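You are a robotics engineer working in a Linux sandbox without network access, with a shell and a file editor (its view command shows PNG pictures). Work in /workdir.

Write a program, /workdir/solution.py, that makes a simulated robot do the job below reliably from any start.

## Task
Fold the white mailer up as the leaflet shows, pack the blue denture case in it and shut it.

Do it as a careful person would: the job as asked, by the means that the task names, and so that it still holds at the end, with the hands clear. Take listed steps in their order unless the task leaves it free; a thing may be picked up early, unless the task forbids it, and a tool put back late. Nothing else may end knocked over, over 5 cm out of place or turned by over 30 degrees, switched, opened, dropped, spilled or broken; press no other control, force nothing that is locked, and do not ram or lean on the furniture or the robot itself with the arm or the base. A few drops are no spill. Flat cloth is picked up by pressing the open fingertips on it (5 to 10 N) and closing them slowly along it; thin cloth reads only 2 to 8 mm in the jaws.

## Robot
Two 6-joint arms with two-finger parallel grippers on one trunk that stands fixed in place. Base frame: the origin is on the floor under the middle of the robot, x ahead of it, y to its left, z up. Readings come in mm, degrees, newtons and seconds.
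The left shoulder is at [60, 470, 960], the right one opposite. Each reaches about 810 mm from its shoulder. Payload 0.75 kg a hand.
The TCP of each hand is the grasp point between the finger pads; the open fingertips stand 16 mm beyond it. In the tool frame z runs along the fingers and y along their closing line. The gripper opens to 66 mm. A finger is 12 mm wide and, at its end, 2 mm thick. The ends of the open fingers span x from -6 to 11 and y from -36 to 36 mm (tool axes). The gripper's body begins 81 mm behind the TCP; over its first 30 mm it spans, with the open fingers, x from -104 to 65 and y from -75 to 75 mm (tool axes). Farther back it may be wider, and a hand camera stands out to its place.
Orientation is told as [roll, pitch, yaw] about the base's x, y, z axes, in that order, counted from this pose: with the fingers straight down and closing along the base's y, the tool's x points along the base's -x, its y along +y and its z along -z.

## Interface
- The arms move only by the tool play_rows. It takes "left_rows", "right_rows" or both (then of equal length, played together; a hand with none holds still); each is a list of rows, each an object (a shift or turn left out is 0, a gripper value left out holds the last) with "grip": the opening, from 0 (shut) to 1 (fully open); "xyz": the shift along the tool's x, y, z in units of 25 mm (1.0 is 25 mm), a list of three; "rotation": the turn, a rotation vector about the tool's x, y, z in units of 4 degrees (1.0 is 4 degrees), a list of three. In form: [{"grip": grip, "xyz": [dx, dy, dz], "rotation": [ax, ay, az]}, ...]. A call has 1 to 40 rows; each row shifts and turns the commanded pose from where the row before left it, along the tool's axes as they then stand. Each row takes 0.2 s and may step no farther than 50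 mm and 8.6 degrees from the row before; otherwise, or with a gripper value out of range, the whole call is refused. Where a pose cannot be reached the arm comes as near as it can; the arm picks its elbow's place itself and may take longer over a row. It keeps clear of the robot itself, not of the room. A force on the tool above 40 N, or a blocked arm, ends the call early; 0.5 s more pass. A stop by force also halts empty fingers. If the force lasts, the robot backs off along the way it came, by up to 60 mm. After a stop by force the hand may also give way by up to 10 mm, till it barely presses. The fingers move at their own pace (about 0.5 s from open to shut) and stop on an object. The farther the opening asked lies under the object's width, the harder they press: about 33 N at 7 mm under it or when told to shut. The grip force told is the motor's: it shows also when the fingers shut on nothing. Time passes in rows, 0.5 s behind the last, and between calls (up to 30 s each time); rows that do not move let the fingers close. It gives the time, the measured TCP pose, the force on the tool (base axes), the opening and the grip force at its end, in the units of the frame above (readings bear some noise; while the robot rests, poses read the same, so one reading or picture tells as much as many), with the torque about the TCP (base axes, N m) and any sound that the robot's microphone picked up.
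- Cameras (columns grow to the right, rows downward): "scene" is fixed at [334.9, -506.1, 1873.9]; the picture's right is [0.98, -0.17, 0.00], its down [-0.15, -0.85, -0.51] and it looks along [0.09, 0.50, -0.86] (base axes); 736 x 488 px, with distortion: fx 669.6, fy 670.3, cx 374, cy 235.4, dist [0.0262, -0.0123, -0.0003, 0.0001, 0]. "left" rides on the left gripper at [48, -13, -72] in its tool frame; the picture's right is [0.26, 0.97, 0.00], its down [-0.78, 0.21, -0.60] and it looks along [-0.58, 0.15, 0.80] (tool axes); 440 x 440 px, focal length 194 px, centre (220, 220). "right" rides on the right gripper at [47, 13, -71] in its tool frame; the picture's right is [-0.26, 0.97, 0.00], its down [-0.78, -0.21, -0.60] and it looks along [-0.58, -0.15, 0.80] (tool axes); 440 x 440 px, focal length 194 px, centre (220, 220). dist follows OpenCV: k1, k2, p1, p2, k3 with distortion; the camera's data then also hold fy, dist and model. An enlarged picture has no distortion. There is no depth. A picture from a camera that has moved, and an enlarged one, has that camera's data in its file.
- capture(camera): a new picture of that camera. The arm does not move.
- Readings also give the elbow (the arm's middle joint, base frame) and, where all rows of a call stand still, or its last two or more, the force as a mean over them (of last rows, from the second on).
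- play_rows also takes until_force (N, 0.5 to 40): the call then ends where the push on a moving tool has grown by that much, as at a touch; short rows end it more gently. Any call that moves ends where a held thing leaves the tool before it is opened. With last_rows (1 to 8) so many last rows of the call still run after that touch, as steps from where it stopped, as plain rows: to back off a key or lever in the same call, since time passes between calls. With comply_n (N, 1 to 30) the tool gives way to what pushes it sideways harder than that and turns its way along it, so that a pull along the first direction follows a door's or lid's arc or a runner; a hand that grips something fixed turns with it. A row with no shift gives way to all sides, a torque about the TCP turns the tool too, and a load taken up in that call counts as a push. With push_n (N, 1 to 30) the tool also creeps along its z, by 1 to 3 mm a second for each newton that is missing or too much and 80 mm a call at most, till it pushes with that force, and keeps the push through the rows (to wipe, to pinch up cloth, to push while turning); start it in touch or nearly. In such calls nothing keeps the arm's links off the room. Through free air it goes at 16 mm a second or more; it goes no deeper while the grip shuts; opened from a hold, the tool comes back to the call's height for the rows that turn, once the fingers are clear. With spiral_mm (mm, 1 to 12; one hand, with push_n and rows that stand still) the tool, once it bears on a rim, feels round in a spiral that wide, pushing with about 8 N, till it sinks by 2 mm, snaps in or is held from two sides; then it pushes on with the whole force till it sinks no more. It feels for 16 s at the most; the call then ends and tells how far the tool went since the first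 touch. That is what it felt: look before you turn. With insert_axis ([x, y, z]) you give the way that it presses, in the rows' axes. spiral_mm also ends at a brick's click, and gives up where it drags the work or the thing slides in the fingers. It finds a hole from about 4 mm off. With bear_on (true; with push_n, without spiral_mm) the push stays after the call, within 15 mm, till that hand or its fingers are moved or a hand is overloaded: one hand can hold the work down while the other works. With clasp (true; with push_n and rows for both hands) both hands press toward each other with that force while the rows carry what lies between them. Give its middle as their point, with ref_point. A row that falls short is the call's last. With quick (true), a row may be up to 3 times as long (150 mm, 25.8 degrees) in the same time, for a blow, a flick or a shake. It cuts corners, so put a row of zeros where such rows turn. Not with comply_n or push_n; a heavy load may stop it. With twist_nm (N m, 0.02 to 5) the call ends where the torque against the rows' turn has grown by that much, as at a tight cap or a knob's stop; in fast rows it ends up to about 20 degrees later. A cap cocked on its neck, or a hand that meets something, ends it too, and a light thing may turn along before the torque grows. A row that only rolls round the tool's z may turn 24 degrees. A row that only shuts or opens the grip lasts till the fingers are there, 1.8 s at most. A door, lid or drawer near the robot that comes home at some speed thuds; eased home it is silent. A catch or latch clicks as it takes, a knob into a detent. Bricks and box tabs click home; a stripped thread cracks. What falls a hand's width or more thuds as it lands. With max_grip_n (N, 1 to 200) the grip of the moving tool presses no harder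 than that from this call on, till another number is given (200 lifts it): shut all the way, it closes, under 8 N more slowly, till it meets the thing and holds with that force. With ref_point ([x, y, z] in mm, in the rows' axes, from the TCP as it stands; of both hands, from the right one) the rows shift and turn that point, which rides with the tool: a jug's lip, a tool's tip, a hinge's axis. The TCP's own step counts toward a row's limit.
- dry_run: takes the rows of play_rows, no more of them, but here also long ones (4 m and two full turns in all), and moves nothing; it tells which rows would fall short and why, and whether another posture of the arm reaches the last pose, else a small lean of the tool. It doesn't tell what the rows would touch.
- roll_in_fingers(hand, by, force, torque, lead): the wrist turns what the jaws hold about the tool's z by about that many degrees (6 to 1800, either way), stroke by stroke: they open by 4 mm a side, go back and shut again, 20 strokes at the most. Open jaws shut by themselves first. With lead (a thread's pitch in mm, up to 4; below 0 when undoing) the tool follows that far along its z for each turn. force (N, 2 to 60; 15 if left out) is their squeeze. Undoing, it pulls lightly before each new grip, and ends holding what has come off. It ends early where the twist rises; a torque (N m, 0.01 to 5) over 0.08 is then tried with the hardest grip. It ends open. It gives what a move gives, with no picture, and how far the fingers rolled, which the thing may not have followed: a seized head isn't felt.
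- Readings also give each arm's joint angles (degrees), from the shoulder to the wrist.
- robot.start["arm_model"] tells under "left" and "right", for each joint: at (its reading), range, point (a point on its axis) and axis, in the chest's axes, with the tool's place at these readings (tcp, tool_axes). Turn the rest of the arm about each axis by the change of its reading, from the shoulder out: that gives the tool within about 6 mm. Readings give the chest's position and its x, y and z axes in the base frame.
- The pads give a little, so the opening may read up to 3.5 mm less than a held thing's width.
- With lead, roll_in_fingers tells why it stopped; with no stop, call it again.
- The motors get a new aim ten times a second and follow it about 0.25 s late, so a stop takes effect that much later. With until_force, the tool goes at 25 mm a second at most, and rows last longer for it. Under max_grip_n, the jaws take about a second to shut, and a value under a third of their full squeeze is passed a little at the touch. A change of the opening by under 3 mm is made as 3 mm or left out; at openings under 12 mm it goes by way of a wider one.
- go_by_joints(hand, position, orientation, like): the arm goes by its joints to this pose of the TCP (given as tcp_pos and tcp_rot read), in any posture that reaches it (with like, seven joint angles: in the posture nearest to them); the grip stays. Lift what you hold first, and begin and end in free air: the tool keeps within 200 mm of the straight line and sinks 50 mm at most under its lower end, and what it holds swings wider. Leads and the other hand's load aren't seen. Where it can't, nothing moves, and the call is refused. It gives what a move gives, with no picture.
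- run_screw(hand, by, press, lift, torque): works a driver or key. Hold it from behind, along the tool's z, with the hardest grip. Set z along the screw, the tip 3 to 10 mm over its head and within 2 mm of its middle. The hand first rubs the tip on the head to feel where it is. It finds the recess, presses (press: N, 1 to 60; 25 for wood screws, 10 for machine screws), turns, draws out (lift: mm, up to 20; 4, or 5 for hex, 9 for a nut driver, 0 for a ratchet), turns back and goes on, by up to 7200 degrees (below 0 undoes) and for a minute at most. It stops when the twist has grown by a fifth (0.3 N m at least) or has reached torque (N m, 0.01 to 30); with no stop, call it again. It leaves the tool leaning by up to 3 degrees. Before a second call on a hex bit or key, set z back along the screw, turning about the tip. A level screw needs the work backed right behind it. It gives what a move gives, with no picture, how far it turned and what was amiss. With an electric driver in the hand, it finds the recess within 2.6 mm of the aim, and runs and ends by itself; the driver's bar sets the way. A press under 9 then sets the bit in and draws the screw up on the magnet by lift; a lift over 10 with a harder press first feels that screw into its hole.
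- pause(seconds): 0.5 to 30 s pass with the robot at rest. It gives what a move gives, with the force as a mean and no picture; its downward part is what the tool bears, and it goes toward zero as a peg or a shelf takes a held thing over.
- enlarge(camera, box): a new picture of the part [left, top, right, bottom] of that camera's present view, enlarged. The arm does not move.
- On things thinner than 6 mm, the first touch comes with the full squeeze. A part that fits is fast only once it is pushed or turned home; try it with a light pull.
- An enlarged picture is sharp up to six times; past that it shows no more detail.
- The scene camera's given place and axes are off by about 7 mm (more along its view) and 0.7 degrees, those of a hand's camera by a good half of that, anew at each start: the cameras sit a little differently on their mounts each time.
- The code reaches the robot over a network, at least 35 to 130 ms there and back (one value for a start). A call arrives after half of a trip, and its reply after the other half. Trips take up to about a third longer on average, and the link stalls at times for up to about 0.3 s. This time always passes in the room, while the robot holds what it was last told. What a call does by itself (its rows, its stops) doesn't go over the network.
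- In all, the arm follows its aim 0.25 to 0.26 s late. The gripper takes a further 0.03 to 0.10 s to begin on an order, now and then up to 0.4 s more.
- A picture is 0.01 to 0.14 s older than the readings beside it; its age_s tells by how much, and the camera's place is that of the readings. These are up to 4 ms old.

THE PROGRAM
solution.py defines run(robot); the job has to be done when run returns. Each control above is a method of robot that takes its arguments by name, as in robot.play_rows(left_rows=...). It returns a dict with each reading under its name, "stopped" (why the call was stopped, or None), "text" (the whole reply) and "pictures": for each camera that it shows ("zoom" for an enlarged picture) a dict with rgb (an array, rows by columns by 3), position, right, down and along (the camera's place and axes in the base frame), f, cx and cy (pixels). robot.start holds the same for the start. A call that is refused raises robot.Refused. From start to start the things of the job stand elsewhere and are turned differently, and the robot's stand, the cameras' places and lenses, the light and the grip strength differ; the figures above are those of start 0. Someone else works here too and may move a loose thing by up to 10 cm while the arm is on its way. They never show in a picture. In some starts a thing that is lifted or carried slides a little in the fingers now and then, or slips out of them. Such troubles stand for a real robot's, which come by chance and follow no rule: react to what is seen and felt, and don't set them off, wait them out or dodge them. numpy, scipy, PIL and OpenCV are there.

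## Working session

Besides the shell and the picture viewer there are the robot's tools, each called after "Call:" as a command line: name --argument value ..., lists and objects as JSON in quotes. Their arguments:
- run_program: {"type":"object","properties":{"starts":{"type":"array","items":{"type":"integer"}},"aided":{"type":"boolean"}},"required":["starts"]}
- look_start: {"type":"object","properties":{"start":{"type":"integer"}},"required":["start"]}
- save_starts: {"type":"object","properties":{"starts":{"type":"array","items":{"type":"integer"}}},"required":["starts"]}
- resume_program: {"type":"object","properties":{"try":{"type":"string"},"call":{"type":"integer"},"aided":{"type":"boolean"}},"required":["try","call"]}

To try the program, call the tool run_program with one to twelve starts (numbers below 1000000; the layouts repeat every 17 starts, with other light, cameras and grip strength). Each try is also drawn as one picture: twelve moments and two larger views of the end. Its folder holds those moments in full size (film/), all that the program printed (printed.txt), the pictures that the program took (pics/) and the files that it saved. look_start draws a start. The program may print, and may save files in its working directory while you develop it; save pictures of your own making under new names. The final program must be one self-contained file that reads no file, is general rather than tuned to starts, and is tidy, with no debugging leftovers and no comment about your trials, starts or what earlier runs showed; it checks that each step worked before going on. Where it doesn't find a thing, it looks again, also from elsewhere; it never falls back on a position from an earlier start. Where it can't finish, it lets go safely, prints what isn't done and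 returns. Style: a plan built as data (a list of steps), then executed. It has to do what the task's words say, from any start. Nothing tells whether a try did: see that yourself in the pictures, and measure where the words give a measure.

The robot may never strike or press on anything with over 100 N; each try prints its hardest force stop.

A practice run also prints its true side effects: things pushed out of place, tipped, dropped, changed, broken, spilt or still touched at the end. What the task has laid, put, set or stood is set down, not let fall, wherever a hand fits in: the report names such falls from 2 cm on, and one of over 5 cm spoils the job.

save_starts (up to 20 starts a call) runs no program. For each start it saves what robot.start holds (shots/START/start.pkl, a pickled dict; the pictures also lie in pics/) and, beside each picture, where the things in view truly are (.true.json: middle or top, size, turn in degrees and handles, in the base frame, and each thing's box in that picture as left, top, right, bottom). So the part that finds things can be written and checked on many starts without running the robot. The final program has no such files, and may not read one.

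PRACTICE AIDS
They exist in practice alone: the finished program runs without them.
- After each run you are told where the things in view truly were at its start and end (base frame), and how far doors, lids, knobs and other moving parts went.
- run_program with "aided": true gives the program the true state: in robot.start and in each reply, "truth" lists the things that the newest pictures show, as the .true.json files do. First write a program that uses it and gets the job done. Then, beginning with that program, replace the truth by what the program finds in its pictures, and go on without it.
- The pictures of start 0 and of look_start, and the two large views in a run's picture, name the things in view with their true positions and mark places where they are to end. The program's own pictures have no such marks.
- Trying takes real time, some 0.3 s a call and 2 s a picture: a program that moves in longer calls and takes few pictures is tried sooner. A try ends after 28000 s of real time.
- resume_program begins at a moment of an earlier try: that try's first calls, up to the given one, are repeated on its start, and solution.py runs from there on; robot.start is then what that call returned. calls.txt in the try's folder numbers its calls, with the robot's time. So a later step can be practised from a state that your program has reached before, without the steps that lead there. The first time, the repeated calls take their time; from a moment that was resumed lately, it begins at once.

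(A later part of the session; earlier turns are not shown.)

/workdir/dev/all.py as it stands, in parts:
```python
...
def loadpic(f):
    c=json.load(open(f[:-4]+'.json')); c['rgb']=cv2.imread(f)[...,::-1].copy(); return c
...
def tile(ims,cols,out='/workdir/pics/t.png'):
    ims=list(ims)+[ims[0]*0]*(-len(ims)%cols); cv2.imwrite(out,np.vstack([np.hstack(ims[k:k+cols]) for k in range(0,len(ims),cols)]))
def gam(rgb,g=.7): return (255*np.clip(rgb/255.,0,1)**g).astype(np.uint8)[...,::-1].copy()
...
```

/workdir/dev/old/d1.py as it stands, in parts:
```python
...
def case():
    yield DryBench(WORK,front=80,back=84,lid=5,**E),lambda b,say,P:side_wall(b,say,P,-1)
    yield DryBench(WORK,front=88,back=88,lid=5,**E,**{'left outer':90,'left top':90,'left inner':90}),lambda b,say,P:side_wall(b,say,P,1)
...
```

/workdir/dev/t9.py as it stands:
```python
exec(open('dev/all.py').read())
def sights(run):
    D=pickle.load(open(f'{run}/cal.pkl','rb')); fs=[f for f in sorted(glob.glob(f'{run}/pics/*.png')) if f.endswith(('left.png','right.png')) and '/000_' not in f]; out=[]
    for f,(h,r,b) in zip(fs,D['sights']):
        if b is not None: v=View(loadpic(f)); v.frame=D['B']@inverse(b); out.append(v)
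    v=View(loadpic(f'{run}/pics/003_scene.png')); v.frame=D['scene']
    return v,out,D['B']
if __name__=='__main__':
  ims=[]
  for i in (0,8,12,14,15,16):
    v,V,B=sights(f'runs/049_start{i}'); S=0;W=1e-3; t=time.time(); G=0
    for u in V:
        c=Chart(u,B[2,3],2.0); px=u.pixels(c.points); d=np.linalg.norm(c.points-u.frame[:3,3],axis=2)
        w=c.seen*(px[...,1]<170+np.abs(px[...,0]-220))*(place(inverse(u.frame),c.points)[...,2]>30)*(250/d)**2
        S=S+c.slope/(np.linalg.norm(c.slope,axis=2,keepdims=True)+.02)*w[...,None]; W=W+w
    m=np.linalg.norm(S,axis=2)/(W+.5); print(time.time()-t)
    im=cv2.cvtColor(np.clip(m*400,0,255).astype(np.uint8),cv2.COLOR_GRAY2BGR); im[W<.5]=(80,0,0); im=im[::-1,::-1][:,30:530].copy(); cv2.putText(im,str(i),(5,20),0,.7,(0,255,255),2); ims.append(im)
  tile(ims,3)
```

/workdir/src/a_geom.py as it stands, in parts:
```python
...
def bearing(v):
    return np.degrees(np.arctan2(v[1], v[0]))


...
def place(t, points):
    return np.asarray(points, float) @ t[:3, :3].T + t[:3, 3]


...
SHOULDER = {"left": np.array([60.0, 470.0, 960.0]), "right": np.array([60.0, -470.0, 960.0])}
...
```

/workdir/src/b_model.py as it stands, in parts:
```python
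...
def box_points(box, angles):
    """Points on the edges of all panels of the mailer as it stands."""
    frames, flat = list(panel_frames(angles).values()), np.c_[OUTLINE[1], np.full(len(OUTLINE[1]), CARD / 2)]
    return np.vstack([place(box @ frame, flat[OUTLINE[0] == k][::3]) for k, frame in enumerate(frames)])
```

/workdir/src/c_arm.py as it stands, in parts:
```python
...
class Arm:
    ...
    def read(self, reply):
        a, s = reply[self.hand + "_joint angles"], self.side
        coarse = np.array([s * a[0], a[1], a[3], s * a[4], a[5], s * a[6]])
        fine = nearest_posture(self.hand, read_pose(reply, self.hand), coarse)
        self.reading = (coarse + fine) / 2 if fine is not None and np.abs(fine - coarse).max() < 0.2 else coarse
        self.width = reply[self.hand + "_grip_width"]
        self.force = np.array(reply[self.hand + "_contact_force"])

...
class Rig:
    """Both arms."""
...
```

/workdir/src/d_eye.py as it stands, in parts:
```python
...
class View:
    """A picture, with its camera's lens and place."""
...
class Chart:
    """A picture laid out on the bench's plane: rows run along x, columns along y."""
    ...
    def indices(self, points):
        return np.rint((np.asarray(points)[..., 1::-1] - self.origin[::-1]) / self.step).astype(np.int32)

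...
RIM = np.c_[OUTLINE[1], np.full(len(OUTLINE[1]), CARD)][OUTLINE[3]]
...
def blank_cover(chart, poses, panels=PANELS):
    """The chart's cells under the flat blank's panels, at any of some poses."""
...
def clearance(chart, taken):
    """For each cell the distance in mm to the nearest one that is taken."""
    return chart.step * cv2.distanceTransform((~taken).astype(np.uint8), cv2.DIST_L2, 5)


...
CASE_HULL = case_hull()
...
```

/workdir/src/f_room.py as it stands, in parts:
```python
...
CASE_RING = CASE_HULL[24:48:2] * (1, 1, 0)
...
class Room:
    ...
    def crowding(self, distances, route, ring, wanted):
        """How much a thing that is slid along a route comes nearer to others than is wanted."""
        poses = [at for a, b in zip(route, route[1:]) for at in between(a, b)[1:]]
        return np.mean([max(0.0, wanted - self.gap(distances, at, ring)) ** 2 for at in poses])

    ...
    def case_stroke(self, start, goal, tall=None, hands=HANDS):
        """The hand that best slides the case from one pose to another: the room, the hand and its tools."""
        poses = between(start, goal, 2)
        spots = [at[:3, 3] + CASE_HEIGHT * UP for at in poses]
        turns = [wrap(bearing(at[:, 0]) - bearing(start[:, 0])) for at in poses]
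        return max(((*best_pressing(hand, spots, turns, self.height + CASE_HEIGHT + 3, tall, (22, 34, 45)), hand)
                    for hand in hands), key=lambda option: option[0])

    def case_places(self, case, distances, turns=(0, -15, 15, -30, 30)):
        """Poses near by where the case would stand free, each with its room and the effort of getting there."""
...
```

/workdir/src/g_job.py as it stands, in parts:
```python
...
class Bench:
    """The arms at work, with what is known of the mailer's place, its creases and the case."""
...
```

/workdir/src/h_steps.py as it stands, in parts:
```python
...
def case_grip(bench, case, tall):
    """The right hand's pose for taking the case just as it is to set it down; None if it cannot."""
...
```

View /workdir/runs/060_start8/film.png

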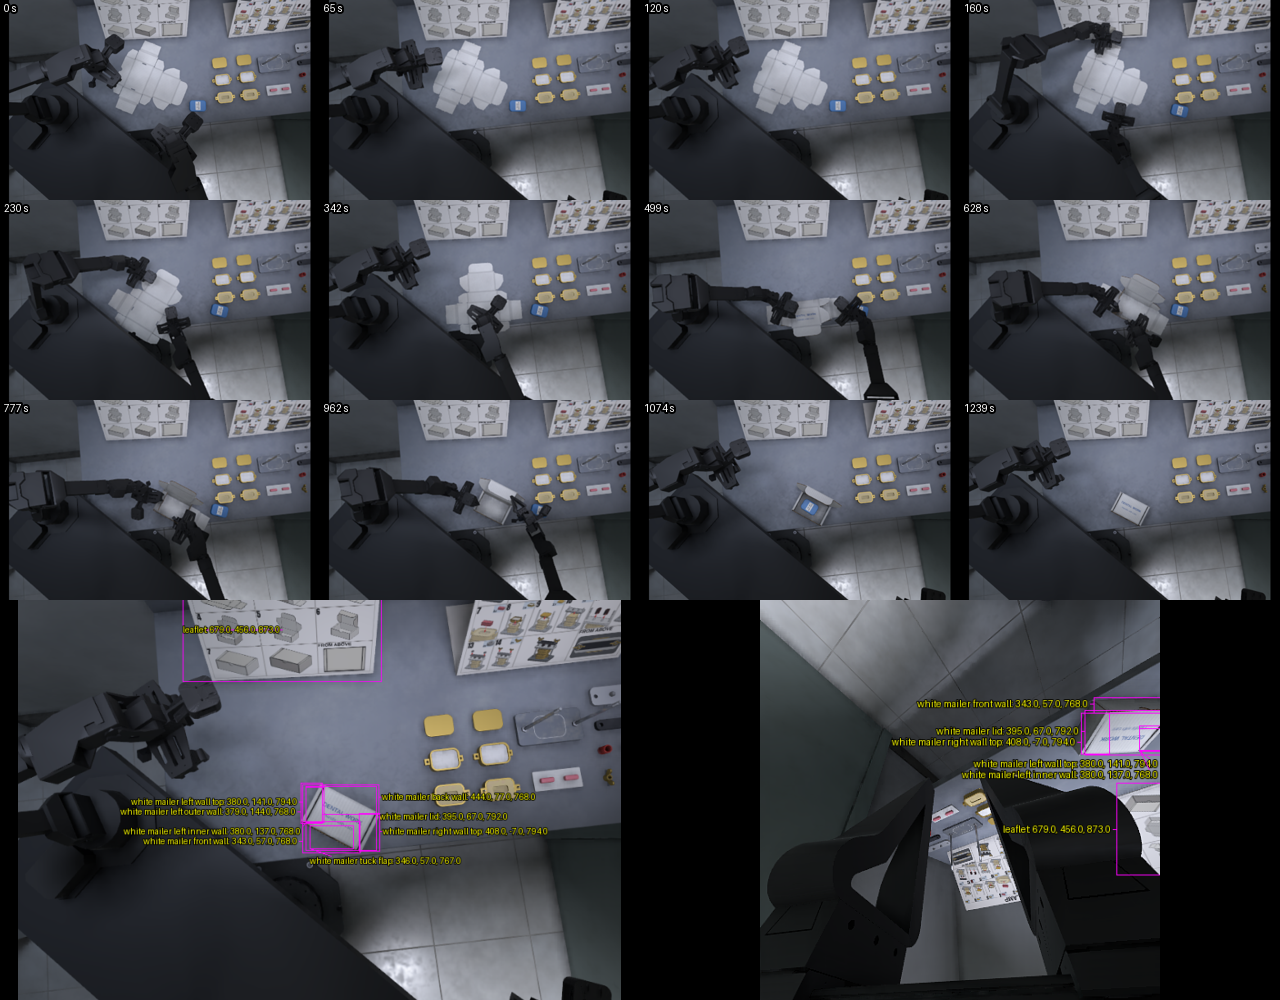

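```bash
cd /workdir; cat dev/pp.sh; ls runs/060_start12; dev/pp.sh 060_start12 55 92 | cut -c1-220; tail -c 6000 runs/060_start12/printed.txt | cut -c1-220
```

```text
#!/bin/bash
# pp.sh RUN firststep laststep : compact log
d=$(ls -d runs/$1* | head -1)
sed -n "/==== $2 /,/==== $(( ${3:-$2} + 1 )) /p" $d/printed.txt | grep -v -E "^ *$|settle<| enla | capt |rest[^=]*$|travel[^=]*$|approach[^=]*$" | sed -E 's/ [0-9]+s (play|paus) / /; s/  +/ /g; s/\[ /[/g; s/\. / /g; s/\.\]/]/g; s/ w0//g' | ( [ -n "$4" ] && sed -E "s/ $4:e\[[^]]*\] F\[[^]]*\]( w[0-9]+)?//" || cat ) | cut -c1-200
calls.txt
film
film.png
log.pkl
pics
printed.txt
solution.py
-4.4] F[ 1.  2. 14.] w0 lid=-20 tuck=115 M=(399,49,741,-77,0)
[503] 923s play follow<fold_tuck r:e[-1.2  0.1  3.8] F[-0. -4.  7.] w2 l:e[ 0.6 -2.1 -4.4] F[-0.  3. 16.] w0 lo=90 lid=-21 tuck=116
[504] 932s paus wait<fold_tuck 
[505] 935s play fold_tuck r:e[-1.   0.4  0.2] F[-1. -0. -1.] w2 l:e[ 0.7 -2.2 -4.5] F[ 0.  2. 15.] w0 lid=-11 back=89 tuck=66 M=(400,50,741,-77,0)
[506] 937s play ungrip<fold_tuck r:e[-0.5  1.4  1.2] F[ 1. -2. -3.] w30 l:e[ 0.7 -2.2 -4.5] F[-1.  3. 16.] w0 lid=-9
[507] 938s play withdraw<ungrip r:e[0.8 3.3 1. ] F[-2.  5. -3.] w30 l:e[ 0.7 -2.2 -4.5] F[-0.  1. 16.] w0 
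[508] 942s play rest<withdraw l:e[ 0.7 -2.3 -4.5] F[-0.  1. 16.] w0 
[509] 944s play withdraw<leave_top l:e[ 1.7  0.4 -0.6] F[ 3.  2. -1.] w0 M=(399,50,742,-77,0)
[510] 948s play rest<withdraw 
[511] 948s enla near<track 
    track err [1.  0.5] 0.4 {'tuck': 2} q0.46 1.1
==== 15 pack the case at call 511
[512] 948s capt overview<locate_case 
[513] 948s enla locate_case<is_packed 
  -- act 15 pack the case
pack the case: the case cannot be brought within reach
[514] 953s play rest<attempt 
[515] 954s play rest<attempt 
[516] 954s enla near<track 
    track err [1.  0.6] 0.5 {} q0.46 0.6
[517] 954s capt overview<locate_case 
[518] 954s enla locate_case<is_packed 
  -- act 15 pack the case
pack the case: the case cannot be brought within reach
[519] 957s play rest<attempt 
[520] 958s play rest<attempt 
[521] 958s enla near<track 
    track err [1.  0.5] 0.4 {} q0.46 0.6
[522] 958s capt overview<locate_case 
[523] 958s enla locate_case<is_packed 
  -- act 15 pack the case
pack the case: the case cannot be brought within reach
[524] 962s play rest<attempt 
[525] 963s play rest<attempt 
[526] 963s enla near<track 
    track err [1.  0.6] 0.4 {} q0.46 0.6
[527] 963s capt overview<locate_case 
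[528] 963s enla locate_case<is_packed 
  -- act 15 pack the case
pack the case: the case cannot be brought within reach
[529] 966s play rest<attempt 
[530] 967s play rest<attempt 
[531] 967s enla near<track 
    track err [1.  0.5] 0.4 {} q0.47 0.6
[532] 967s capt overview<locate_case 
[533] 967s enla locate_case<is_packed 
  -- act 15 pack the case
pack the case: the case cannot be brought within reach
[534] 971s play rest<attempt 
[535] 972s play rest<attempt 
[536] 972s enla near<track 
    track err [1.  0.6] 0.4 {} q0.46 0.5
[537] 972s capt overview<locate_case 
[538] 972s enla locate_case<is_packed 
  -- act 15 pack the case
pack the case: the case cannot be brought within reach
[539] 975s play rest<attempt 
[540] 976s play rest<attempt 
[541] 976s enla near<track 
    track err [1.  0.6] 0.4 {} q0.46 0.6
[542] 976s capt overview<locate_case 
[543] 976s enla locate_case<is_packed 
  -- act 15 pack the case
pack the case: the case cannot be brought within reach
[544] 980s play rest<attempt 
[545] 981s play rest<attempt 
[546] 981s enla near<track 
    track err [1.  0.5] 0.4 {} q0.46 0.6
[547] 981s capt overview<locate_case 
[548] 981s enla locate_case<is_packed 
  -- act 15 pack the case
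pack the case: the case cannot be brought within reach
[549] 984s play rest<attempt 
[550] 985s play rest<attempt 
[551] 985s enla near<track 
    track err [1.  0.6] 0.5 {} q0.46 0.5
[552] 985s capt overview<locate_case 
[553] 985s enla locate_case<is_packed 
                                                                                                                                                                                                                            
0@0 1@2 2@55 3@58(3,3,3,3) 4@90(4,4) 5@136 6@170 7@196 8@231 9@256 10@269 11@319 12@369 13@426 14@473 15@511(15,15,15,15,15,15,15,15) FAILED pack the case: the case cannot be brought within reach | calls 553 t 985 cpu 85
```

```bash
cd /workdir; dev/pp.sh 060_start12 3 4 | cut -c1-170; echo; dev/pp.sh 060_start14 16 17 | cut -c1-190
```

```text
==== 3 slide the case out of the way at call 58
 track err [0 -0.1] -0.0 {} q0.55 0.6
 -- act 3 slide the case out of the way
slide the case out of the way: there is no free place for the case
 track err [0 -0.1] -0.0 {} q0.55 0.5
 -- act 3 slide the case out of the way
slide the case out of the way: there is no free place for the case
 track err [0 -0.1] -0.0 {} q0.55 0.6
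 -- act 3 slide the case out of the way
slide the case out of the way: there is no free place for the case
 track err [0 -0.1] -0.0 {} q0.55 0.6
 -- act 3 slide the case out of the way
[79] press<slide_case l:e[0.6 2.6 0.4] F[-4 -2 14] w38 C=(529,99,754,94,0)
[80] follow<slide_case l:e[0.1 1.4 0.8] F[-6 -1 13] w38 C=(541,79,754,97,0)
[81] follow<slide_case l:e[0.3 -0 -0.3] F[-7 -0 13] w38 C=(554,58,754,100,0)
[82] follow<slide_case l:e[0.7 -0.8 0.3] F[-6 -0 11] w38 C=(566,37,754,103,0)
[83] follow<slide_case l:e[1 -0.7 0.5] F[-8 -1 12] w38 C=(580,17,754,106,0)
[84] follow<slide_case l:e[0.1 -0.8 0.6] F[-7 -1 11] w38 C=(592,-3,754,110,0)
[85] follow<slide_case l:e[0.3 -0.9 0.5] F[-5 -0 10] w38 
[86] withdraw<unpress l:e[2.2 -1 -0.2] F[6 2 -2] w38 C=(593,-3,754,110,0)
 track err [0 -0.1] -0.0 {} q0.55 0.5
==== 4 slide the mailer to the bench's edge at call 90
 -- act 4 slide the mailer to the bench's edge
 track err [0 -0.1] -0.0 {} q0.55 0.6
[96] press<slide_blank l:e[-1.1 -0.4 0.6] F[-1 -2 13] M=(328,250,742,-57,0)
[102] press<slide_blank r:e[-0.2 -3.6 -0.6] F[4 -8 12] l:e[-1 -0.3 0.6] F[-1 -2 10] 
[103] slide_blank r:e[1.5 -1.8 -0.1] F[-3 6 3] l:e[0.8 -2.4 1.3] F[0 3 3] M=(334,221,742,-55,0)
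[104] slide_blank r:e[-1.2 -0.4 0.1] F[-5 5 2] l:e[-2.6 3.4 0.7] F[-7 -0 14] M=(338,198,742,-55,0)
[105] slide_blank r:e[4 1.1 -0.3] F[-2 3 5] l:e[-1 3.3 0.9] F[-6 2 12] M=(343,167,741,-53,0)
[106] slide_blank r:e[3.4 1 -0.3] F[-2 3 5] l:e[-1.5 2 0.7] F[-7 4 12] M=(346,137,742,-51,0)
[107] slide_blank r:e[3.8 -1.6 -0.3] F[-1 4 3] l:e[0.6 0.8 0.8] F[-8 2 13] M=(348,106,742,-51,0)
[108] slide_blank r:e[1.8 -0 -0.1] F[-1 3 4] l:e[0.6 0.5 0.7] F[-9 3 13] M=(351,78,742,-49,0)
[109] slide_blank r:e[0.8 -0.3 0.2] F[-2 4 4] l:e[0.3 -0.7 0.6] F[-8 3 13] M=(354,48,742,-48,0)
[110] slide_blank r:e[-0.9 0.4 -0.1] F[-1 4 4] l:e[0.5 1.5 0.6] F[-8 3 16] M=(356,30,742,-47,0)
[111] slide_blank r:e[1.7 -0.9 -0.8] F[-2 3 4] l:e[2.9 -0.1 0.9] F[-5 3 13] M=(357,27,742,-47,0)
[112] withdraw<unpress r:e[1.4 -0.9 0.3] F[-1 4 2] l:e[-0.1 -1.7 -2 ] F[4 0 -2] 
[114] withdraw<unpress r:e[-1.5 -0.6 0.4] F[0 3 -3] 
 track err [-0.6 -1 ] -0.1 {} q0.55 0.5
 -- act 4 slide the mailer to the bench's edge
 track err [-0.6 -0.9] -0.1 {} q0.53 0.5
[124] press<slide_blank l:e[-1.5 -1.5 -0 ] F[-7 -1 10] 
[129] press<slide_blank l:e[-0.7 -1.4 0.4] F[-5 -1 9] r:e[-0.8 -0.3 -0.4] F[0 -4 7] 
[130] slide_blank l:e[2.2 -9.6 0.6] F[2 2 4] r:e[6.1 -2.8 0.1] F[-1 3 2] M=(356,8,742,-45,0)
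[131] slide_blank l:e[2.7 -9.5 0.9] F[4 1 4] r:e[6.4 -2.9 0.1] F[-2 -0 3] 
[132] withdraw<unpress l:e[2.4 -5.3 -0.2] F[4 -0 -2] r:e[8 -2.5 0.3] F[-1 2 -0] M=(357,8,742,-45,0)
[134] withdraw<unpress r:e[5.7 2.1 1.9] F[1 6 -1] 
 track err [-1.1 -0.8] -0.2 {} q0.55 0.5
==== 5 calibrate at the place of work at call 136

==== 16 turn the case along the box at call 530
 -- act 16 turn the case along the box
 track err [-0.2 0 ] 0.4 {} q0.38 1.8
[535] turn_case l:e[0.4 -2 -0.8] F[-5 -1 0] w66 M=(404,66,741,-72,0) C=(413,70,757,-72,0)
[537] turn_case l:e[0.9 1.6 0.9] F[-1 -0 2] w66 
[538] turn_case l:e[0.2 2.1 0 ] F[-1 -2 4] w55 C=(414,67,757,-72,0)
[539] follow<turn_case l:e[-0.2 0.8 -0.3] F[-6 -2 1] w55 M=(406,67,741,-72,0) C=(412,70,758,-49,0)
[540] follow<turn_case l:e[0.9 -0.2 0.5] F[-7 -3 1] w55 C=(408,70,760,-17,2)
[541] follow<turn_case l:e[0.8 0.5 1.4] F[-8 -4 2] w55 M=(408,57,741,-68,0) C=(406,69,763,15,7)
[542] follow<turn_case l:e[0.9 0.1 -0.1] F[-7 -3 1] w55 M=(411,56,742,-66,0) C=(405,69,761,23,7)
[543] follow<turn_case l:e[0.8 0.4 -0 ] F[-3 -1 -0] w55 C=(406,69,761,23,7)
[544] turn_case l:e[1.3 1.5 1.6] F[1 1 6] w55 lid=-11 li=85 front=89 M=(411,55,741,-66,0)
[545] turn_case l:e[1.6 2.8 1.5] F[2 2 1] w63 lid=-14 lt=94 M=(408,54,742,-66,0) C=(406,69,757,24,0)
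[546] turn_case l:e[2.6 -0.5 -1 ] F[7 2 -3] lid=-10 M=(408,54,741,-66,0) C=(405,69,757,24,0)
[547] withdraw<turn_case l:e[2.3 1.2 -0.6] F[5 1 -1] 
 track err [-0.1 -0.6] 0.4 {} q0.43 0.6
==== 17 fold the left wing at call 551
 -- act 9 set the mailer between the hands
 track err [0 -0.6] 0.4 {} q0.44 0.5
[557] grip<carry_to r:e[1.3 2.6 1.3] F[3 -6 1] w26 
[558] grip<carry_to r:e[0.5 2.8 1 ] F[2 -3 2] w2 M=(410,55,742,-66,0) C=(406,70,757,24,0)
 track err [-0.3 -0.5] 0.5 {} q0.43 0.5
[560] carry<carry_to r:e[3.8 3.5 0.8] F[5 -4 6] w2 M=(401,58,742,-79,0) C=(401,73,757,10,0)
[561] ungrip<carry_to r:e[2.6 2.9 -2 ] F[3 -2 1] w24 M=(401,58,741,-79,0)
[562] withdraw<ungrip r:e[-0.8 1.5 0.2] F[-4 3 -2] w24 
 track err [0.3 -0.3] -0.3 {} q0.44 0.5
 -- act 16 turn the case along the box
 track err [0.3 -0.1] -0.1 {} q0.30 4.6
[574] lean<centre_case l:e[-1.3 -0.4 -0.5] F[1 1 4] w30 
[575] lean<centre_case l:e[-1.8 -0.6 -0.7] F[0 1 8] w30 
[576] lean<centre_case l:e[-1.5 -0.7 -0.6] F[1 1 13] w30 C=(400,73,757,10,0)
[577] follow<centre_case l:e[1.2 -4.2 -0.4] F[-7 -0 12] w30 lt=93 M=(398,50,741,-80,0) C=(398,65,757,9,0)
[578] follow<centre_case l:e[-0.8 -4.1 -0.7] F[-8 -2 13] w31 C=(398,63,757,9,0)
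[579] follow<centre_case l:e[0.6 -3.8 -0.5] F[-7 -3 12] w31 C=(400,57,757,8,0)
[580] follow<centre_case l:e[1 -3.6 -0.7] F[-8 -3 13] w31 C=(400,56,757,8,0)
[581] withdraw<leave_case l:e[0.8 -1.7 0.6] F[3 1 -1] w30 C=(400,57,757,8,0)
 track err [0.3 0 ] 0.1 {} q0.43 0.6
 -- act 17 fold the left wing
 track err [0.3 0.1] 0.1 {} q0.43 0.6
[590] lean<fold_wing r:e[-1.5 0.4 -0.2] F[4 -3 10] w30 
[591] lean<fold_wing r:e[-0.6 0.1 -0.4] F[3 -0 17] w30 C=(400,56,757,8,0)
[592] lean<fold_wing r:e[-0.5 -0.7 -0.2] F[-3 4 22] w30 C=(399,56,757,8,0)
[593] lean<fold_wing r:e[-0.5 -0.9 -0.5] F[-1 3 24] w30 
[594] lean<fold_wing r:e[-0.6 -0.9 -0.3] F[-1 1 23] w30 
 track err [0.5 0.5] 0.3 {} q0.43 0.6
[600] follow<fold_wing l:e[1.7 1 -1.1] F[1 4 -3] r:e[-0.6 -0.8 -0.2] F[1 -0 23] w30 
[601] follow<fold_wing l:e[-0.3 0.1 -0.6] F[2 5 -3] r:e[-0.6 -0.8 -0.2] F[1 1 22] w30 lw=8 back=90 lid=-5
[602] follow<fold_wing l:e[-0.7 -1.3 -1.2] F[1 5 -3] r:e[-0.5 -0.8 -0.2] F[1 -0 23] w30 lw=17 back=92 lid=0 rbe=90
[603] follow<fold_wing l:e[1.1 -1.2 -0.7] F[0 5 -0] r:e[-0.5 -0.8 -0.2] F[1 1 22] w30 lw=34
[604] follow<fold_wing l:e[1.1 -0.4 0.5] F[-0 5 0] r:e[-0.5 -0.8 -0.2] F[2 1 22] w30 lw=48
[605] follow<fold_wing l:e[0.2 0.1 -0.8] F[-1 4 -0] r:e[-0.5 -0.8 -0.2] F[1 0 22] w30 lw=59 back=91 lid=-1
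[606] follow<fold_wing l:e[-0.7 1.6 -1.5] F[-0 4 0] r:e[-0.5 -0.8 -0.2] F[1 0 24] w30 lw=72 lid=-2
[607] follow<fold_wing l:e[-0.8 -1.5 -2.2] F[-3 -0 -2] r:e[-0.5 -0.8 -0.2] F[2 -1 21] w30 lw=88 lid=-5
[608] follow<fold_wing l:e[-2.2 0.4 -1.7] F[-5 -2 2] r:e[-0.4 -0.5 -0.2] F[1 -0 22] w30 lw=102 lid=-7 rbe=89
[609] follow<fold_wing l:e[-0.3 0.1 -1.1] F[-4 -4 2] r:e[-0.3 -0.7 -0.7] F[1 1 22] w30 lw=120 back=90 lid=-10
[610] follow<fold_wing l:e[-0.9 1.2 1.2] F[-5 -4 2] r:e[-0.4 -0.7 -0.4] F[1 0 22] w30 lw=134 back=89 lid=-12
[611] follow<fold_wing l:e[-0.5 -0.6 -2 ] F[-4 -4 1] r:e[-0.4 -0.7 -0.4] F[1 1 22] w30 lw=150 lid=-13
[612] follow<fold_wing l:e[-0.5 0.5 -2.2] F[-3 -4 1] r:e[-0.4 -0.7 -0.4] F[2 0 21] w30 lw=152
[613] wait<fold_wing lw=153
[614] fold_wing l:e[0.3 2.7 -1.4] F[2 2 -2] r:e[-0.5 -0.8 -0.4] F[1 -0 22] w30 lw=91 lid=-9
[615] withdraw<fold_wing l:e[0.4 4.1 -2.8] F[3 4 -2] r:e[-0.5 -0.8 -0.3] F[2 -1 22] w30 front=90
[617] withdraw<leave_case r:e[-3.9 2.5 -0.7] F[-4 3 -2] w30 C=(401,56,757,9,0)
 track err [0.2 0.1] 0.2 {'lid': 1, 'lw': -1} q0.44 1.5
==== 18 fold the right wing at call 619
```

View /workdir/runs/060_start12/film/00.png

```text
The path /workdir/runs/060_start12/film/00.png does not exist. Please provide a valid path.
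```

```bash
cd /workdir; ls runs/060_start12/film | head -20; cat dev/t11.py; cat dev/all.py; cat dev/mont.py; sed -n 1,254p src/a_geom.py
```

```text
00_0s.png
01_60s.png
02_113s.png
03_146s.png
04_224s.png
05_316s.png
06_533s.png
07_664s.png
08_823s.png
09_954s.png
10_973s.png
11_986s.png
__name__='x'; exec(open('dev/t9.py').read())
ims=[]
for i in (0,8,12,14,15,16):
    v,V,B=sights(f'runs/049_start{i}'); T=shot_truth(i); m=T['white mailer']; c=T['blue denture case']; G=B@inverse(level(*m['centre'][:2],740,m['yaw'])); C=G@level(*c['centre'][:2],740,c['yaw'])
    E=find_bench_edge(V+[v],B); t=time.time(); R=Room(v,E,B,C)
    ch=Chart(v,740.,2.); im=gam(ch.rgb,.6); im[cv2.resize(R.free,im.shape[1::-1])<1]=(0,0,255)
    def draw(at,ring,col): 
        for p in ch.indices(place(at,ring)): cv2.circle(im,tuple(int(x) for x in p),1,col,-1)
    route=R.blank_route(B,R.overhang)
    for at in route[1:-1]: draw(at,RIM[::2],(255,255,0))
    draw(R.overhang,RIM[::2],(0,255,0))
    try:
        P=R.case_parking(C,B)
        if P is not None: draw(P,CASE_HULL[24:48],(255,0,255)); print('park',P[:2,3],round(bearing(P[:,0])-bearing(C[:,0])),R.case_stroke(C,P)[::2])
    except Failure as e: print(e)
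    print(i,R.overhang[:2,3],bearing(R.overhang[:,0]),R.work[:2,3],len(route),round(time.time()-t,1)); at=B
    try:
      for goal in route[1:]:
        while gap(at,goal)[0]>1: at,h=R.blank_stroke(at,goal); print('   stroke',at[:2,3],round(bearing(at[:,0])),[(s,np.degrees(np.arccos(-a[2,2])).round()) for s,a in h.values()],round(time.time()-t,1))
    except Failure as e: print(e)
    im=im[::-1,::-1][:,30:530].copy(); cv2.putText(im,str(i),(5,20),0,.7,(0,255,255),2); ims.append(im)
tile(ims,3)
import glob,sys,pickle,json,time
for f in sorted(glob.glob('/workdir/src/[a-y]*.py')): exec(compile(open(f).read(),f,'exec'))
np.set_printoptions(precision=1,suppress=True,linewidth=200)
def loadpic(f):
    c=json.load(open(f[:-4]+'.json')); c['rgb']=cv2.imread(f)[...,::-1].copy(); return c
def shot_truth(i):
    T={}
    for f in glob.glob(f'/workdir/shots/{i}/pics/*.true.json'):
        for t in json.load(open(f))['things']: T[t['name']]=t
    return T
def shot_view(i): return View(pickle.load(open(f'/workdir/shots/{i}/start.pkl','rb'))['pictures']['scene'])
def tile(ims,cols,out='/workdir/pics/t.png'):
    ims=list(ims)+[ims[0]*0]*(-len(ims)%cols); cv2.imwrite(out,np.vstack([np.hstack(ims[k:k+cols]) for k in range(0,len(ims),cols)]))
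def gam(rgb,g=.7): return (255*np.clip(rgb/255.,0,1)**g).astype(np.uint8)[...,::-1].copy()
def yaw_of_(B): return np.degrees(np.arctan2(B[1,0],B[0,0]))
import sys,glob
from PIL import Image,ImageDraw
def mont(fs,cols=3,h=440,g=0.7,out='/workdir/pics/t.png'):
    ims=[]
    for f in fs:
        im=Image.open(f).convert('RGB'); im=im.resize((int(im.width*h/im.height),h),Image.LANCZOS).point(lambda v:int(255*(v/255)**g))
        ImageDraw.Draw(im).text((3,3),f.split('/')[-1],fill=(255,255,0)); ims.append(im)
    rows=[ims[i:i+cols] for i in range(0,len(ims),cols)]
    W=Image.new('RGB',(max(sum(i.width for i in r) for r in rows),h*len(rows)))
    for j,r in enumerate(rows):
        x=0
        for im in r: W.paste(im,(x,j*h)); x+=im.width
    W.save(out)
if __name__=='__main__':
    mont(sys.argv[3:],int(sys.argv[1]),int(sys.argv[2]))
from dataclasses import dataclass, field, replace

import cv2
import numpy as np
from scipy.optimize import least_squares
from scipy.spatial.transform import Rotation

HANDS = ("left", "right")
UP = np.array([0.0, 0.0, 1.0])


# ---------------------------------------------------------------- frames

def unit(v):
    v = np.asarray(v, float)
    return v / np.linalg.norm(v)


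def limited(v, most):
    return v * min(1.0, most / (np.linalg.norm(v) + 1e-9))


def wrap(degrees):
    return (np.asarray(degrees) + 180.0) % 360.0 - 180.0


def cross(a, b):
    return np.array([a[1] * b[2] - a[2] * b[1], a[2] * b[0] - a[0] * b[2], a[0] * b[1] - a[1] * b[0]])


def turn(axis, degrees):
    """Rotation matrix about a unit axis."""
    x, y, z = axis
    k = np.array([[0, -z, y], [z, 0, -x], [-y, x, 0]], float)
    a = np.radians(degrees)
    return np.eye(3) + np.sin(a) * k + (1 - np.cos(a)) * k @ k


def turn_y(degrees):
    c, s = np.cos(np.radians(degrees)), np.sin(np.radians(degrees))
    return np.array([[c, 0, s], [0, 1, 0], [-s, 0, c]])


def turn_z(degrees):
    c, s = np.cos(np.radians(degrees)), np.sin(np.radians(degrees))
    return np.array([[c, -s, 0], [s, c, 0], [0, 0, 1]])


def bearing(v):
    return np.degrees(np.arctan2(v[1], v[0]))


def pose(rotation=np.eye(3), position=(0, 0, 0)):
    t = np.eye(4)
    t[:3, :3], t[:3, 3] = rotation, position
    return t


def level(x, y, height, yaw):
    return pose(turn_z(yaw), (x, y, height))


def slid(frame, x):
    """A level frame, shifted along its own x and y and turned about its z."""
    return frame @ level(x[0], x[1], 0.0, x[2])


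def inverse(t):
    return pose(t[:3, :3].T, -t[:3, :3].T @ t[:3, 3])


def place(t, points):
    return np.asarray(points, float) @ t[:3, :3].T + t[:3, 3]


def rotation_vector(matrix):
    return np.degrees(cv2.Rodrigues(np.ascontiguousarray(matrix))[0].ravel())


def from_rotation_vector(degrees):
    return cv2.Rodrigues(np.radians(np.asarray(degrees, float)))[0]


def aim(along, closing):
    """Tool axes with the fingers along one direction and closing as nearly as can be along another."""
    z = unit(along)
    y = unit(np.asarray(closing, float) - z * (z @ closing))
    return np.stack([cross(y, z), y, z], 1)


def slant(heading, lean):
    """Direction that leans from straight down toward a heading."""
    h, a = np.radians([heading, lean])
    return np.array([np.cos(h) * np.sin(a), np.sin(h) * np.sin(a), -np.cos(a)])


def attitude(heading, lean, roll):
    """Tool axes: fingers leaning from straight down toward a heading; at no roll they close across it."""
    return turn_z(heading) @ turn_y(180 - lean) @ turn_z(roll)


def blend(a, b, share):
    step = rotation_vector(a[:3, :3].T @ b[:3, :3])
    return pose(a[:3, :3] @ from_rotation_vector(step * share), a[:3, 3] + (b[:3, 3] - a[:3, 3]) * share)


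def gap(a, b):
    """Distance and angle between two poses."""
    return np.linalg.norm(a[:3, 3] - b[:3, 3]), np.linalg.norm(rotation_vector(a[:3, :3].T @ b[:3, :3]))


TOOL_DOWN = np.diag([-1.0, 1.0, -1.0])


def read_pose(reply, hand):
    angles = Rotation.from_euler("xyz", reply[hand + "_tcp_rot"], degrees=True)
    return pose(angles.as_matrix() @ TOOL_DOWN, reply[hand + "_tcp_pos"])


def told_angles(t):
    return Rotation.from_matrix(t[:3, :3] @ TOOL_DOWN).as_euler("xyz", degrees=True)


# ---------------------------------------------------------------- the arms' kinematics

SHOULDER = {"left": np.array([60.0, 470.0, 960.0]), "right": np.array([60.0, -470.0, 960.0])}
UPPER_ARM = np.array([59.5, 0.0, 300.0])
FOREARM = 300.0
WRIST_TO_TCP = 200.0
JOINT_LOW = np.array([-175.0, -104.0, 2.0, -175.0, -105.0, -175.0])
JOINT_HIGH = np.array([175.0, 70.0, 178.0, 175.0, 126.0, 175.0])


def chain(hand, q):
    """Tool pose, and a point and an axis for each joint."""
    base = turn_z(q[0])
    shoulder = SHOULDER[hand]
    elbow = shoulder + base @ turn_y(q[1]) @ UPPER_ARM
    fore = base @ turn_y(q[1] + q[2])
    wrist = elbow + FOREARM * fore[:, 2]
    rolled = fore @ turn_z(q[3])
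    tool = rolled @ turn_y(q[4]) @ turn_z(q[5])
    points = np.array([shoulder, shoulder, elbow, wrist, wrist, wrist])
    axes = np.array([UP, base[:, 1], base[:, 1], fore[:, 2], rolled[:, 1], tool[:, 2]])
    return pose(tool, wrist + WRIST_TO_TCP * tool[:, 2]), points, axes


def forward(hand, q):
    return chain(hand, q)[0]


def postures(hand, t):
    """The two wrist postures that give a tool pose; none where the arm is too short."""
    w = t[:3, 3] - WRIST_TO_TCP * t[:3, 2] - SHOULDER[hand]
    out, upper = np.hypot(w[0], w[1]), np.linalg.norm(UPPER_ARM)
    bend = (w @ w - upper ** 2 - FOREARM ** 2) / (2 * upper * FOREARM)
    if abs(bend) >= 1:
        return []
    bend, offset = np.arccos(bend), np.arctan2(UPPER_ARM[0], UPPER_ARM[2])
    lift = np.arctan2(out, w[2]) - np.arctan2(FOREARM * np.sin(bend), upper + FOREARM * np.cos(bend))
    arm = np.degrees([np.arctan2(w[1], w[0]), lift - offset, bend + offset])
    m = (turn_z(arm[0]) @ turn_y(arm[1] + arm[2])).T @ t[:3, :3]
    a, b, c = np.degrees([np.arctan2(m[1, 2], m[0, 2]), np.arccos(np.clip(m[2, 2], -1, 1)),
                          np.arctan2(m[2, 1], -m[2, 0])])
    return [np.r_[arm, a, b, c], np.r_[arm, wrap(a + 180), -b, wrap(c + 180)]]


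def nearest_posture(hand, t, near):
    options = [near + wrap(q - near) for q in postures(hand, t)]
    return min(options, key=lambda q: np.abs(q - near).sum()) if options else None


def gravity_torques(hand, q):
    tool, points, axes = chain(hand, q)
    shoulder, elbow, wrist = points[0], points[2], points[3]
    masses = ((0.8, shoulder + 0.68 * (elbow - shoulder), 2), (0.74, elbow + 0.62 * (wrist - elbow), 3),
              (0.85, wrist + 80 * tool[:3, 2], 5))
    total = np.zeros(6)
    for mass, centre, joints in masses:
        lever = (centre - points[:joints]) / 1000.0
        total[:joints] += 9.81 * mass * (axes[:joints, 1] * lever[:, 0] - axes[:joints, 0] * lever[:, 1])
    return total


# ---------------------------------------------------------------- the fingers

TIP = np.array([3.5, 0.0, 16.0])


def fingertip(finger, opening):
    """The inner edge of a fingertip; finger is +1 or -1 along the tool's y, or 0 for the middle between both."""
    return TIP + (0.0, finger * opening / 2, 0.0)


def finger_edges(finger, opening, depths=np.arange(0.0, 68.0, 1.0)):
    """Points along the four long edges of one finger, or of both."""
    lows, highs = -2.0 - 0.397 * depths, 9.5 + 0.287 * depths
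    inner, outer = opening / 2 + 0.096 * depths, opening / 2 + np.minimum(2.0 + 0.445 * depths, 25.0)
    return np.vstack([np.stack([x, s * y, TIP[2] - depths], 1)
                      for s in ([finger] if finger else [-1, 1]) for x in (lows, highs) for y in (inner, outer)])


HAND_BOXES = np.array([[(-19, 19), (-75, 75), (-102, -74)], [(-116, 12), (-28, 28), (-137, -93)],
                       [(19, 65), (-38, 38), (-100, -70)], [(-29, 29), (-29, 29), (-225, -134)],
                       [(-22, 24), (-50, 50), (-74, -25)]], float)
HAND_BODY = np.vstack([np.stack(np.meshgrid(*(np.linspace(*span, 3) for span in box)), -1).reshape(-1, 3)
                       for box in HAND_BOXES[:4]])
PLATE_X, PLATE_Z = 185.0, 833.0
ARM_RADIUS = 32.0


def hand_gap(tool, points, opening=None):
    """The distance between the hand's body, with the fingers if their opening is given, and the nearest of some points."""
    boxes, local = HAND_BOXES, place(inverse(tool), points)[:, None]
    if opening is not None:
        boxes = np.vstack([boxes, [[(-12, 17), (-opening / 2 - 12, opening / 2 + 12), (-25, TIP[2])]]])
    return np.linalg.norm(np.maximum(np.maximum(boxes[..., 0] - local, local - boxes[..., 1]), 0), axis=2).min()


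def arm_points(hand, q):
    """Points of the hand's body, and points along the middle of the links."""
    tool, joints, _ = chain(hand, q)
    return place(tool, HAND_BODY), np.vstack([np.linspace(joints[3], joints[2], 8), np.linspace(joints[2], joints[0], 6)])


def room(hand, q, height):
    """The least room that a posture leaves to its limits (degrees), to the bench and to the trunk's plate (mm)."""
    body, links = arm_points(hand, q)

    def off_plate(points):
        return np.maximum(points[:, 0] - PLATE_X, points[:, 2] - PLATE_Z).min()

    return min((q - JOINT_LOW).min(), (JOINT_HIGH - q).min(), q[2] - 15.0, q[4] - 6.0, 135.0 - abs(q[3]),
               body[:, 2].min() - height, off_plate(body) - 5.0, off_plate(links[:10]) - ARM_RADIUS - 5.0)


def within_reach(hand, tool, point):
    """The tool pose itself or, where the arm is too short for it, the same leant a little about its working point."""
    pivot = place(tool, point)
    axis = unit(cross(tool[:3, 2], pivot - SHOULDER[hand]))
    for degrees in np.arange(0.0, 16.0, 0.5):
        r = turn(axis, degrees)
        leant = pose(r, pivot - r @ pivot) @ tool
        if any(q[1] < JOINT_HIGH[1] - 4.5 and q[2] > 20 for q in postures(hand, leant)):
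            return leant
    return tool


def easy_posture(hand, tool, margin=4.0):
    """The posture with the wrist bent forward, if the tool pose can be reached so."""
    options = postures(hand, tool)
    if options and (options[0] > JOINT_LOW + margin).all() and (options[0] < JOINT_HIGH - margin).all():
        return options[0]
    return None
```

```bash
cd /workdir; cat > dev/snap.py <<'P'
exec(open('/workdir/dev/all.py').read())
import zlib,base64
def load(run,step):
    d=glob.glob('/workdir/runs/'+run+'*')[0]; n,blob=pickle.load(open(d+'/log.pkl','rb'))['snaps'][step]
    def rich(o):
        if isinstance(o,tuple) and len(o)==3 and isinstance(o[0],str) and o[0]=='OBJ':
            x=globals()[o[1]].__new__(globals()[o[1]]); x.__dict__.update({k:rich(v) for k,v in o[2].items()}); return x
        if isinstance(o,dict): return {k:rich(v) for k,v in o.items()}
        return o
    S=rich(pickle.loads(zlib.decompress(blob))); b=Bench.__new__(Bench); b.rig=Rig.__new__(Rig); b.rig.arms=S['arms']; b.eyes=S['eyes']; b.eyes.rig=b.rig
    b.room,b.box,b.case,b.angles,b.busy=S['room'],S['box'],S['case'],dict(S['angles']),set(); b.S=S; b.dir=d
    return b
def room_pic(b,extra=(),scale=2):
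    R=b.room; ch=R.chart
    f=sorted(glob.glob(b.dir+'/pics/*_scene.png')); f=[x for x in f if int(x.split('/')[-1][:3])<62][-1]; v=View(loadpic(f)); v.frame=b.eyes.scene.frame
    c2=Chart(v,R.height,2.); im=gam(c2.rgb,.6); im[cv2.resize(R.free.astype(np.float32),im.shape[1::-1])<1]=(0,0,255)
    def draw(at,ring,col):
        for p in c2.indices(place(at,ring)): cv2.circle(im,tuple(int(x) for x in p),1,col,-1)
    draw(R.overhang,RIM[::2],(0,255,0)); draw(R.work,box_points(np.eye(4),{'front':89,'back':89})[::2],(255,255,0))
    for at,ring,col in extra: draw(at,ring,col)
    return im[::-1,::-1][:,30:530].copy()
P
cat > dev/t40.py <<'P'
exec(open('/workdir/dev/snap.py').read())
b=load('060_start12',15); R=b.room; tall=box_points(b.box,b.angles)
free = np.minimum(R.free, clearance(R.chart, blank_cover(R.chart, [b.box], ["floor", "back"])))
places = sorted(((effort + 6 * R.crowding(free, [b.case, at], CASE_RING, 10), at) for at, spare, effort in R.case_places(b.case, free) if spare > 15 and np.linalg.norm((at[:3, 3] - SHOULDER["right"])[:2]) < 665), key=lambda p: p[0])
print(len(places),b.case[:3,3],bearing(b.case[:,0]),b.box[:3,3],bearing(b.box[:,0]))
for c,at in places[::max(1,len(places)//25)]:
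    print(round(c),at[:2,3],round(bearing(at[:,0])),case_grip(b,at,tall) is not None,R.case_stroke(b.case,at,tall)[::2])
tile([room_pic(b,[(b.case,CASE_HULL[24:48],(255,0,255))])],1)
P
OMP_NUM_THREADS=1 python3 dev/t40.py
```

```text
273 [588.7   4.9 738.5] -69.68963623182044 [394.4  54.3 738.5] -75.62056812033231
72 [540. -24.] -55 False (np.float64(-8.9), 'left')
105 [508. -40.] -70 False (np.float64(-6.399884609687133), 'right')
126 [484. -56.] -70 False (np.float64(-8.68), 'left')
142 [508. -56.] -70 False (np.float64(-4.479114663674255), 'right')
147 [500. -64.] -55 False (np.float64(-8.9), 'left')
155 [468. -64.] -55 False (np.float64(-8.9), 'left')
162 [484. -72.] -40 False (np.float64(-7.3037713986796735), 'right')
166 [460. -72.] -55 False (np.float64(-8.9), 'left')
173 [476. -80.] -40 True (np.float64(-5.622652127192458), 'right')
178 [460. -88.] -55 True (np.float64(-8.9), 'left')
182 [436. -88.] -70 True (np.float64(-3.092371341294065), 'right')
188 [492. -80.] -40 False (np.float64(-3.501270159585885), 'right')
192 [436. -96.] -70 True (np.float64(-3.4426010474887896), 'right')
195 [444. -96.] -70 True (np.float64(-3.759668334936978), 'right')
199 [452. -96.] -55 True (np.float64(-8.9), 'left')
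202 [428. -80.] -55 False (np.float64(-8.9), 'left')
208 [444. -96.] -40 True (np.float64(-4.415597338620695), 'right')
213 [444. -96.] -85 True (np.float64(-8.68), 'left')
217 [468. -88.] -85 False (np.float64(-8.68), 'left')
223 [ 452. -104.] -70 True (np.float64(-4.369414755749418), 'right')
231 [468. -64.] -100 False (np.float64(-8.68), 'left')
241 [ 452. -104.] -85 True (np.float64(-8.68), 'left')
251 [460. -96.] -85 True (np.float64(-8.68), 'left')
274 [428. -80.] -100 False (np.float64(-8.68), 'left')
296 [436. -72.] -100 False (np.float64(-8.68), 'left')
355 [468. -96.] -100 True (np.float64(-8.68), 'left')
410 [ 468. -120.] -70 True (np.float64(-5.308400357072429), 'right')
815 [ 660. -312.] -85 True (np.float64(-7.82309886970628), 'right')
```

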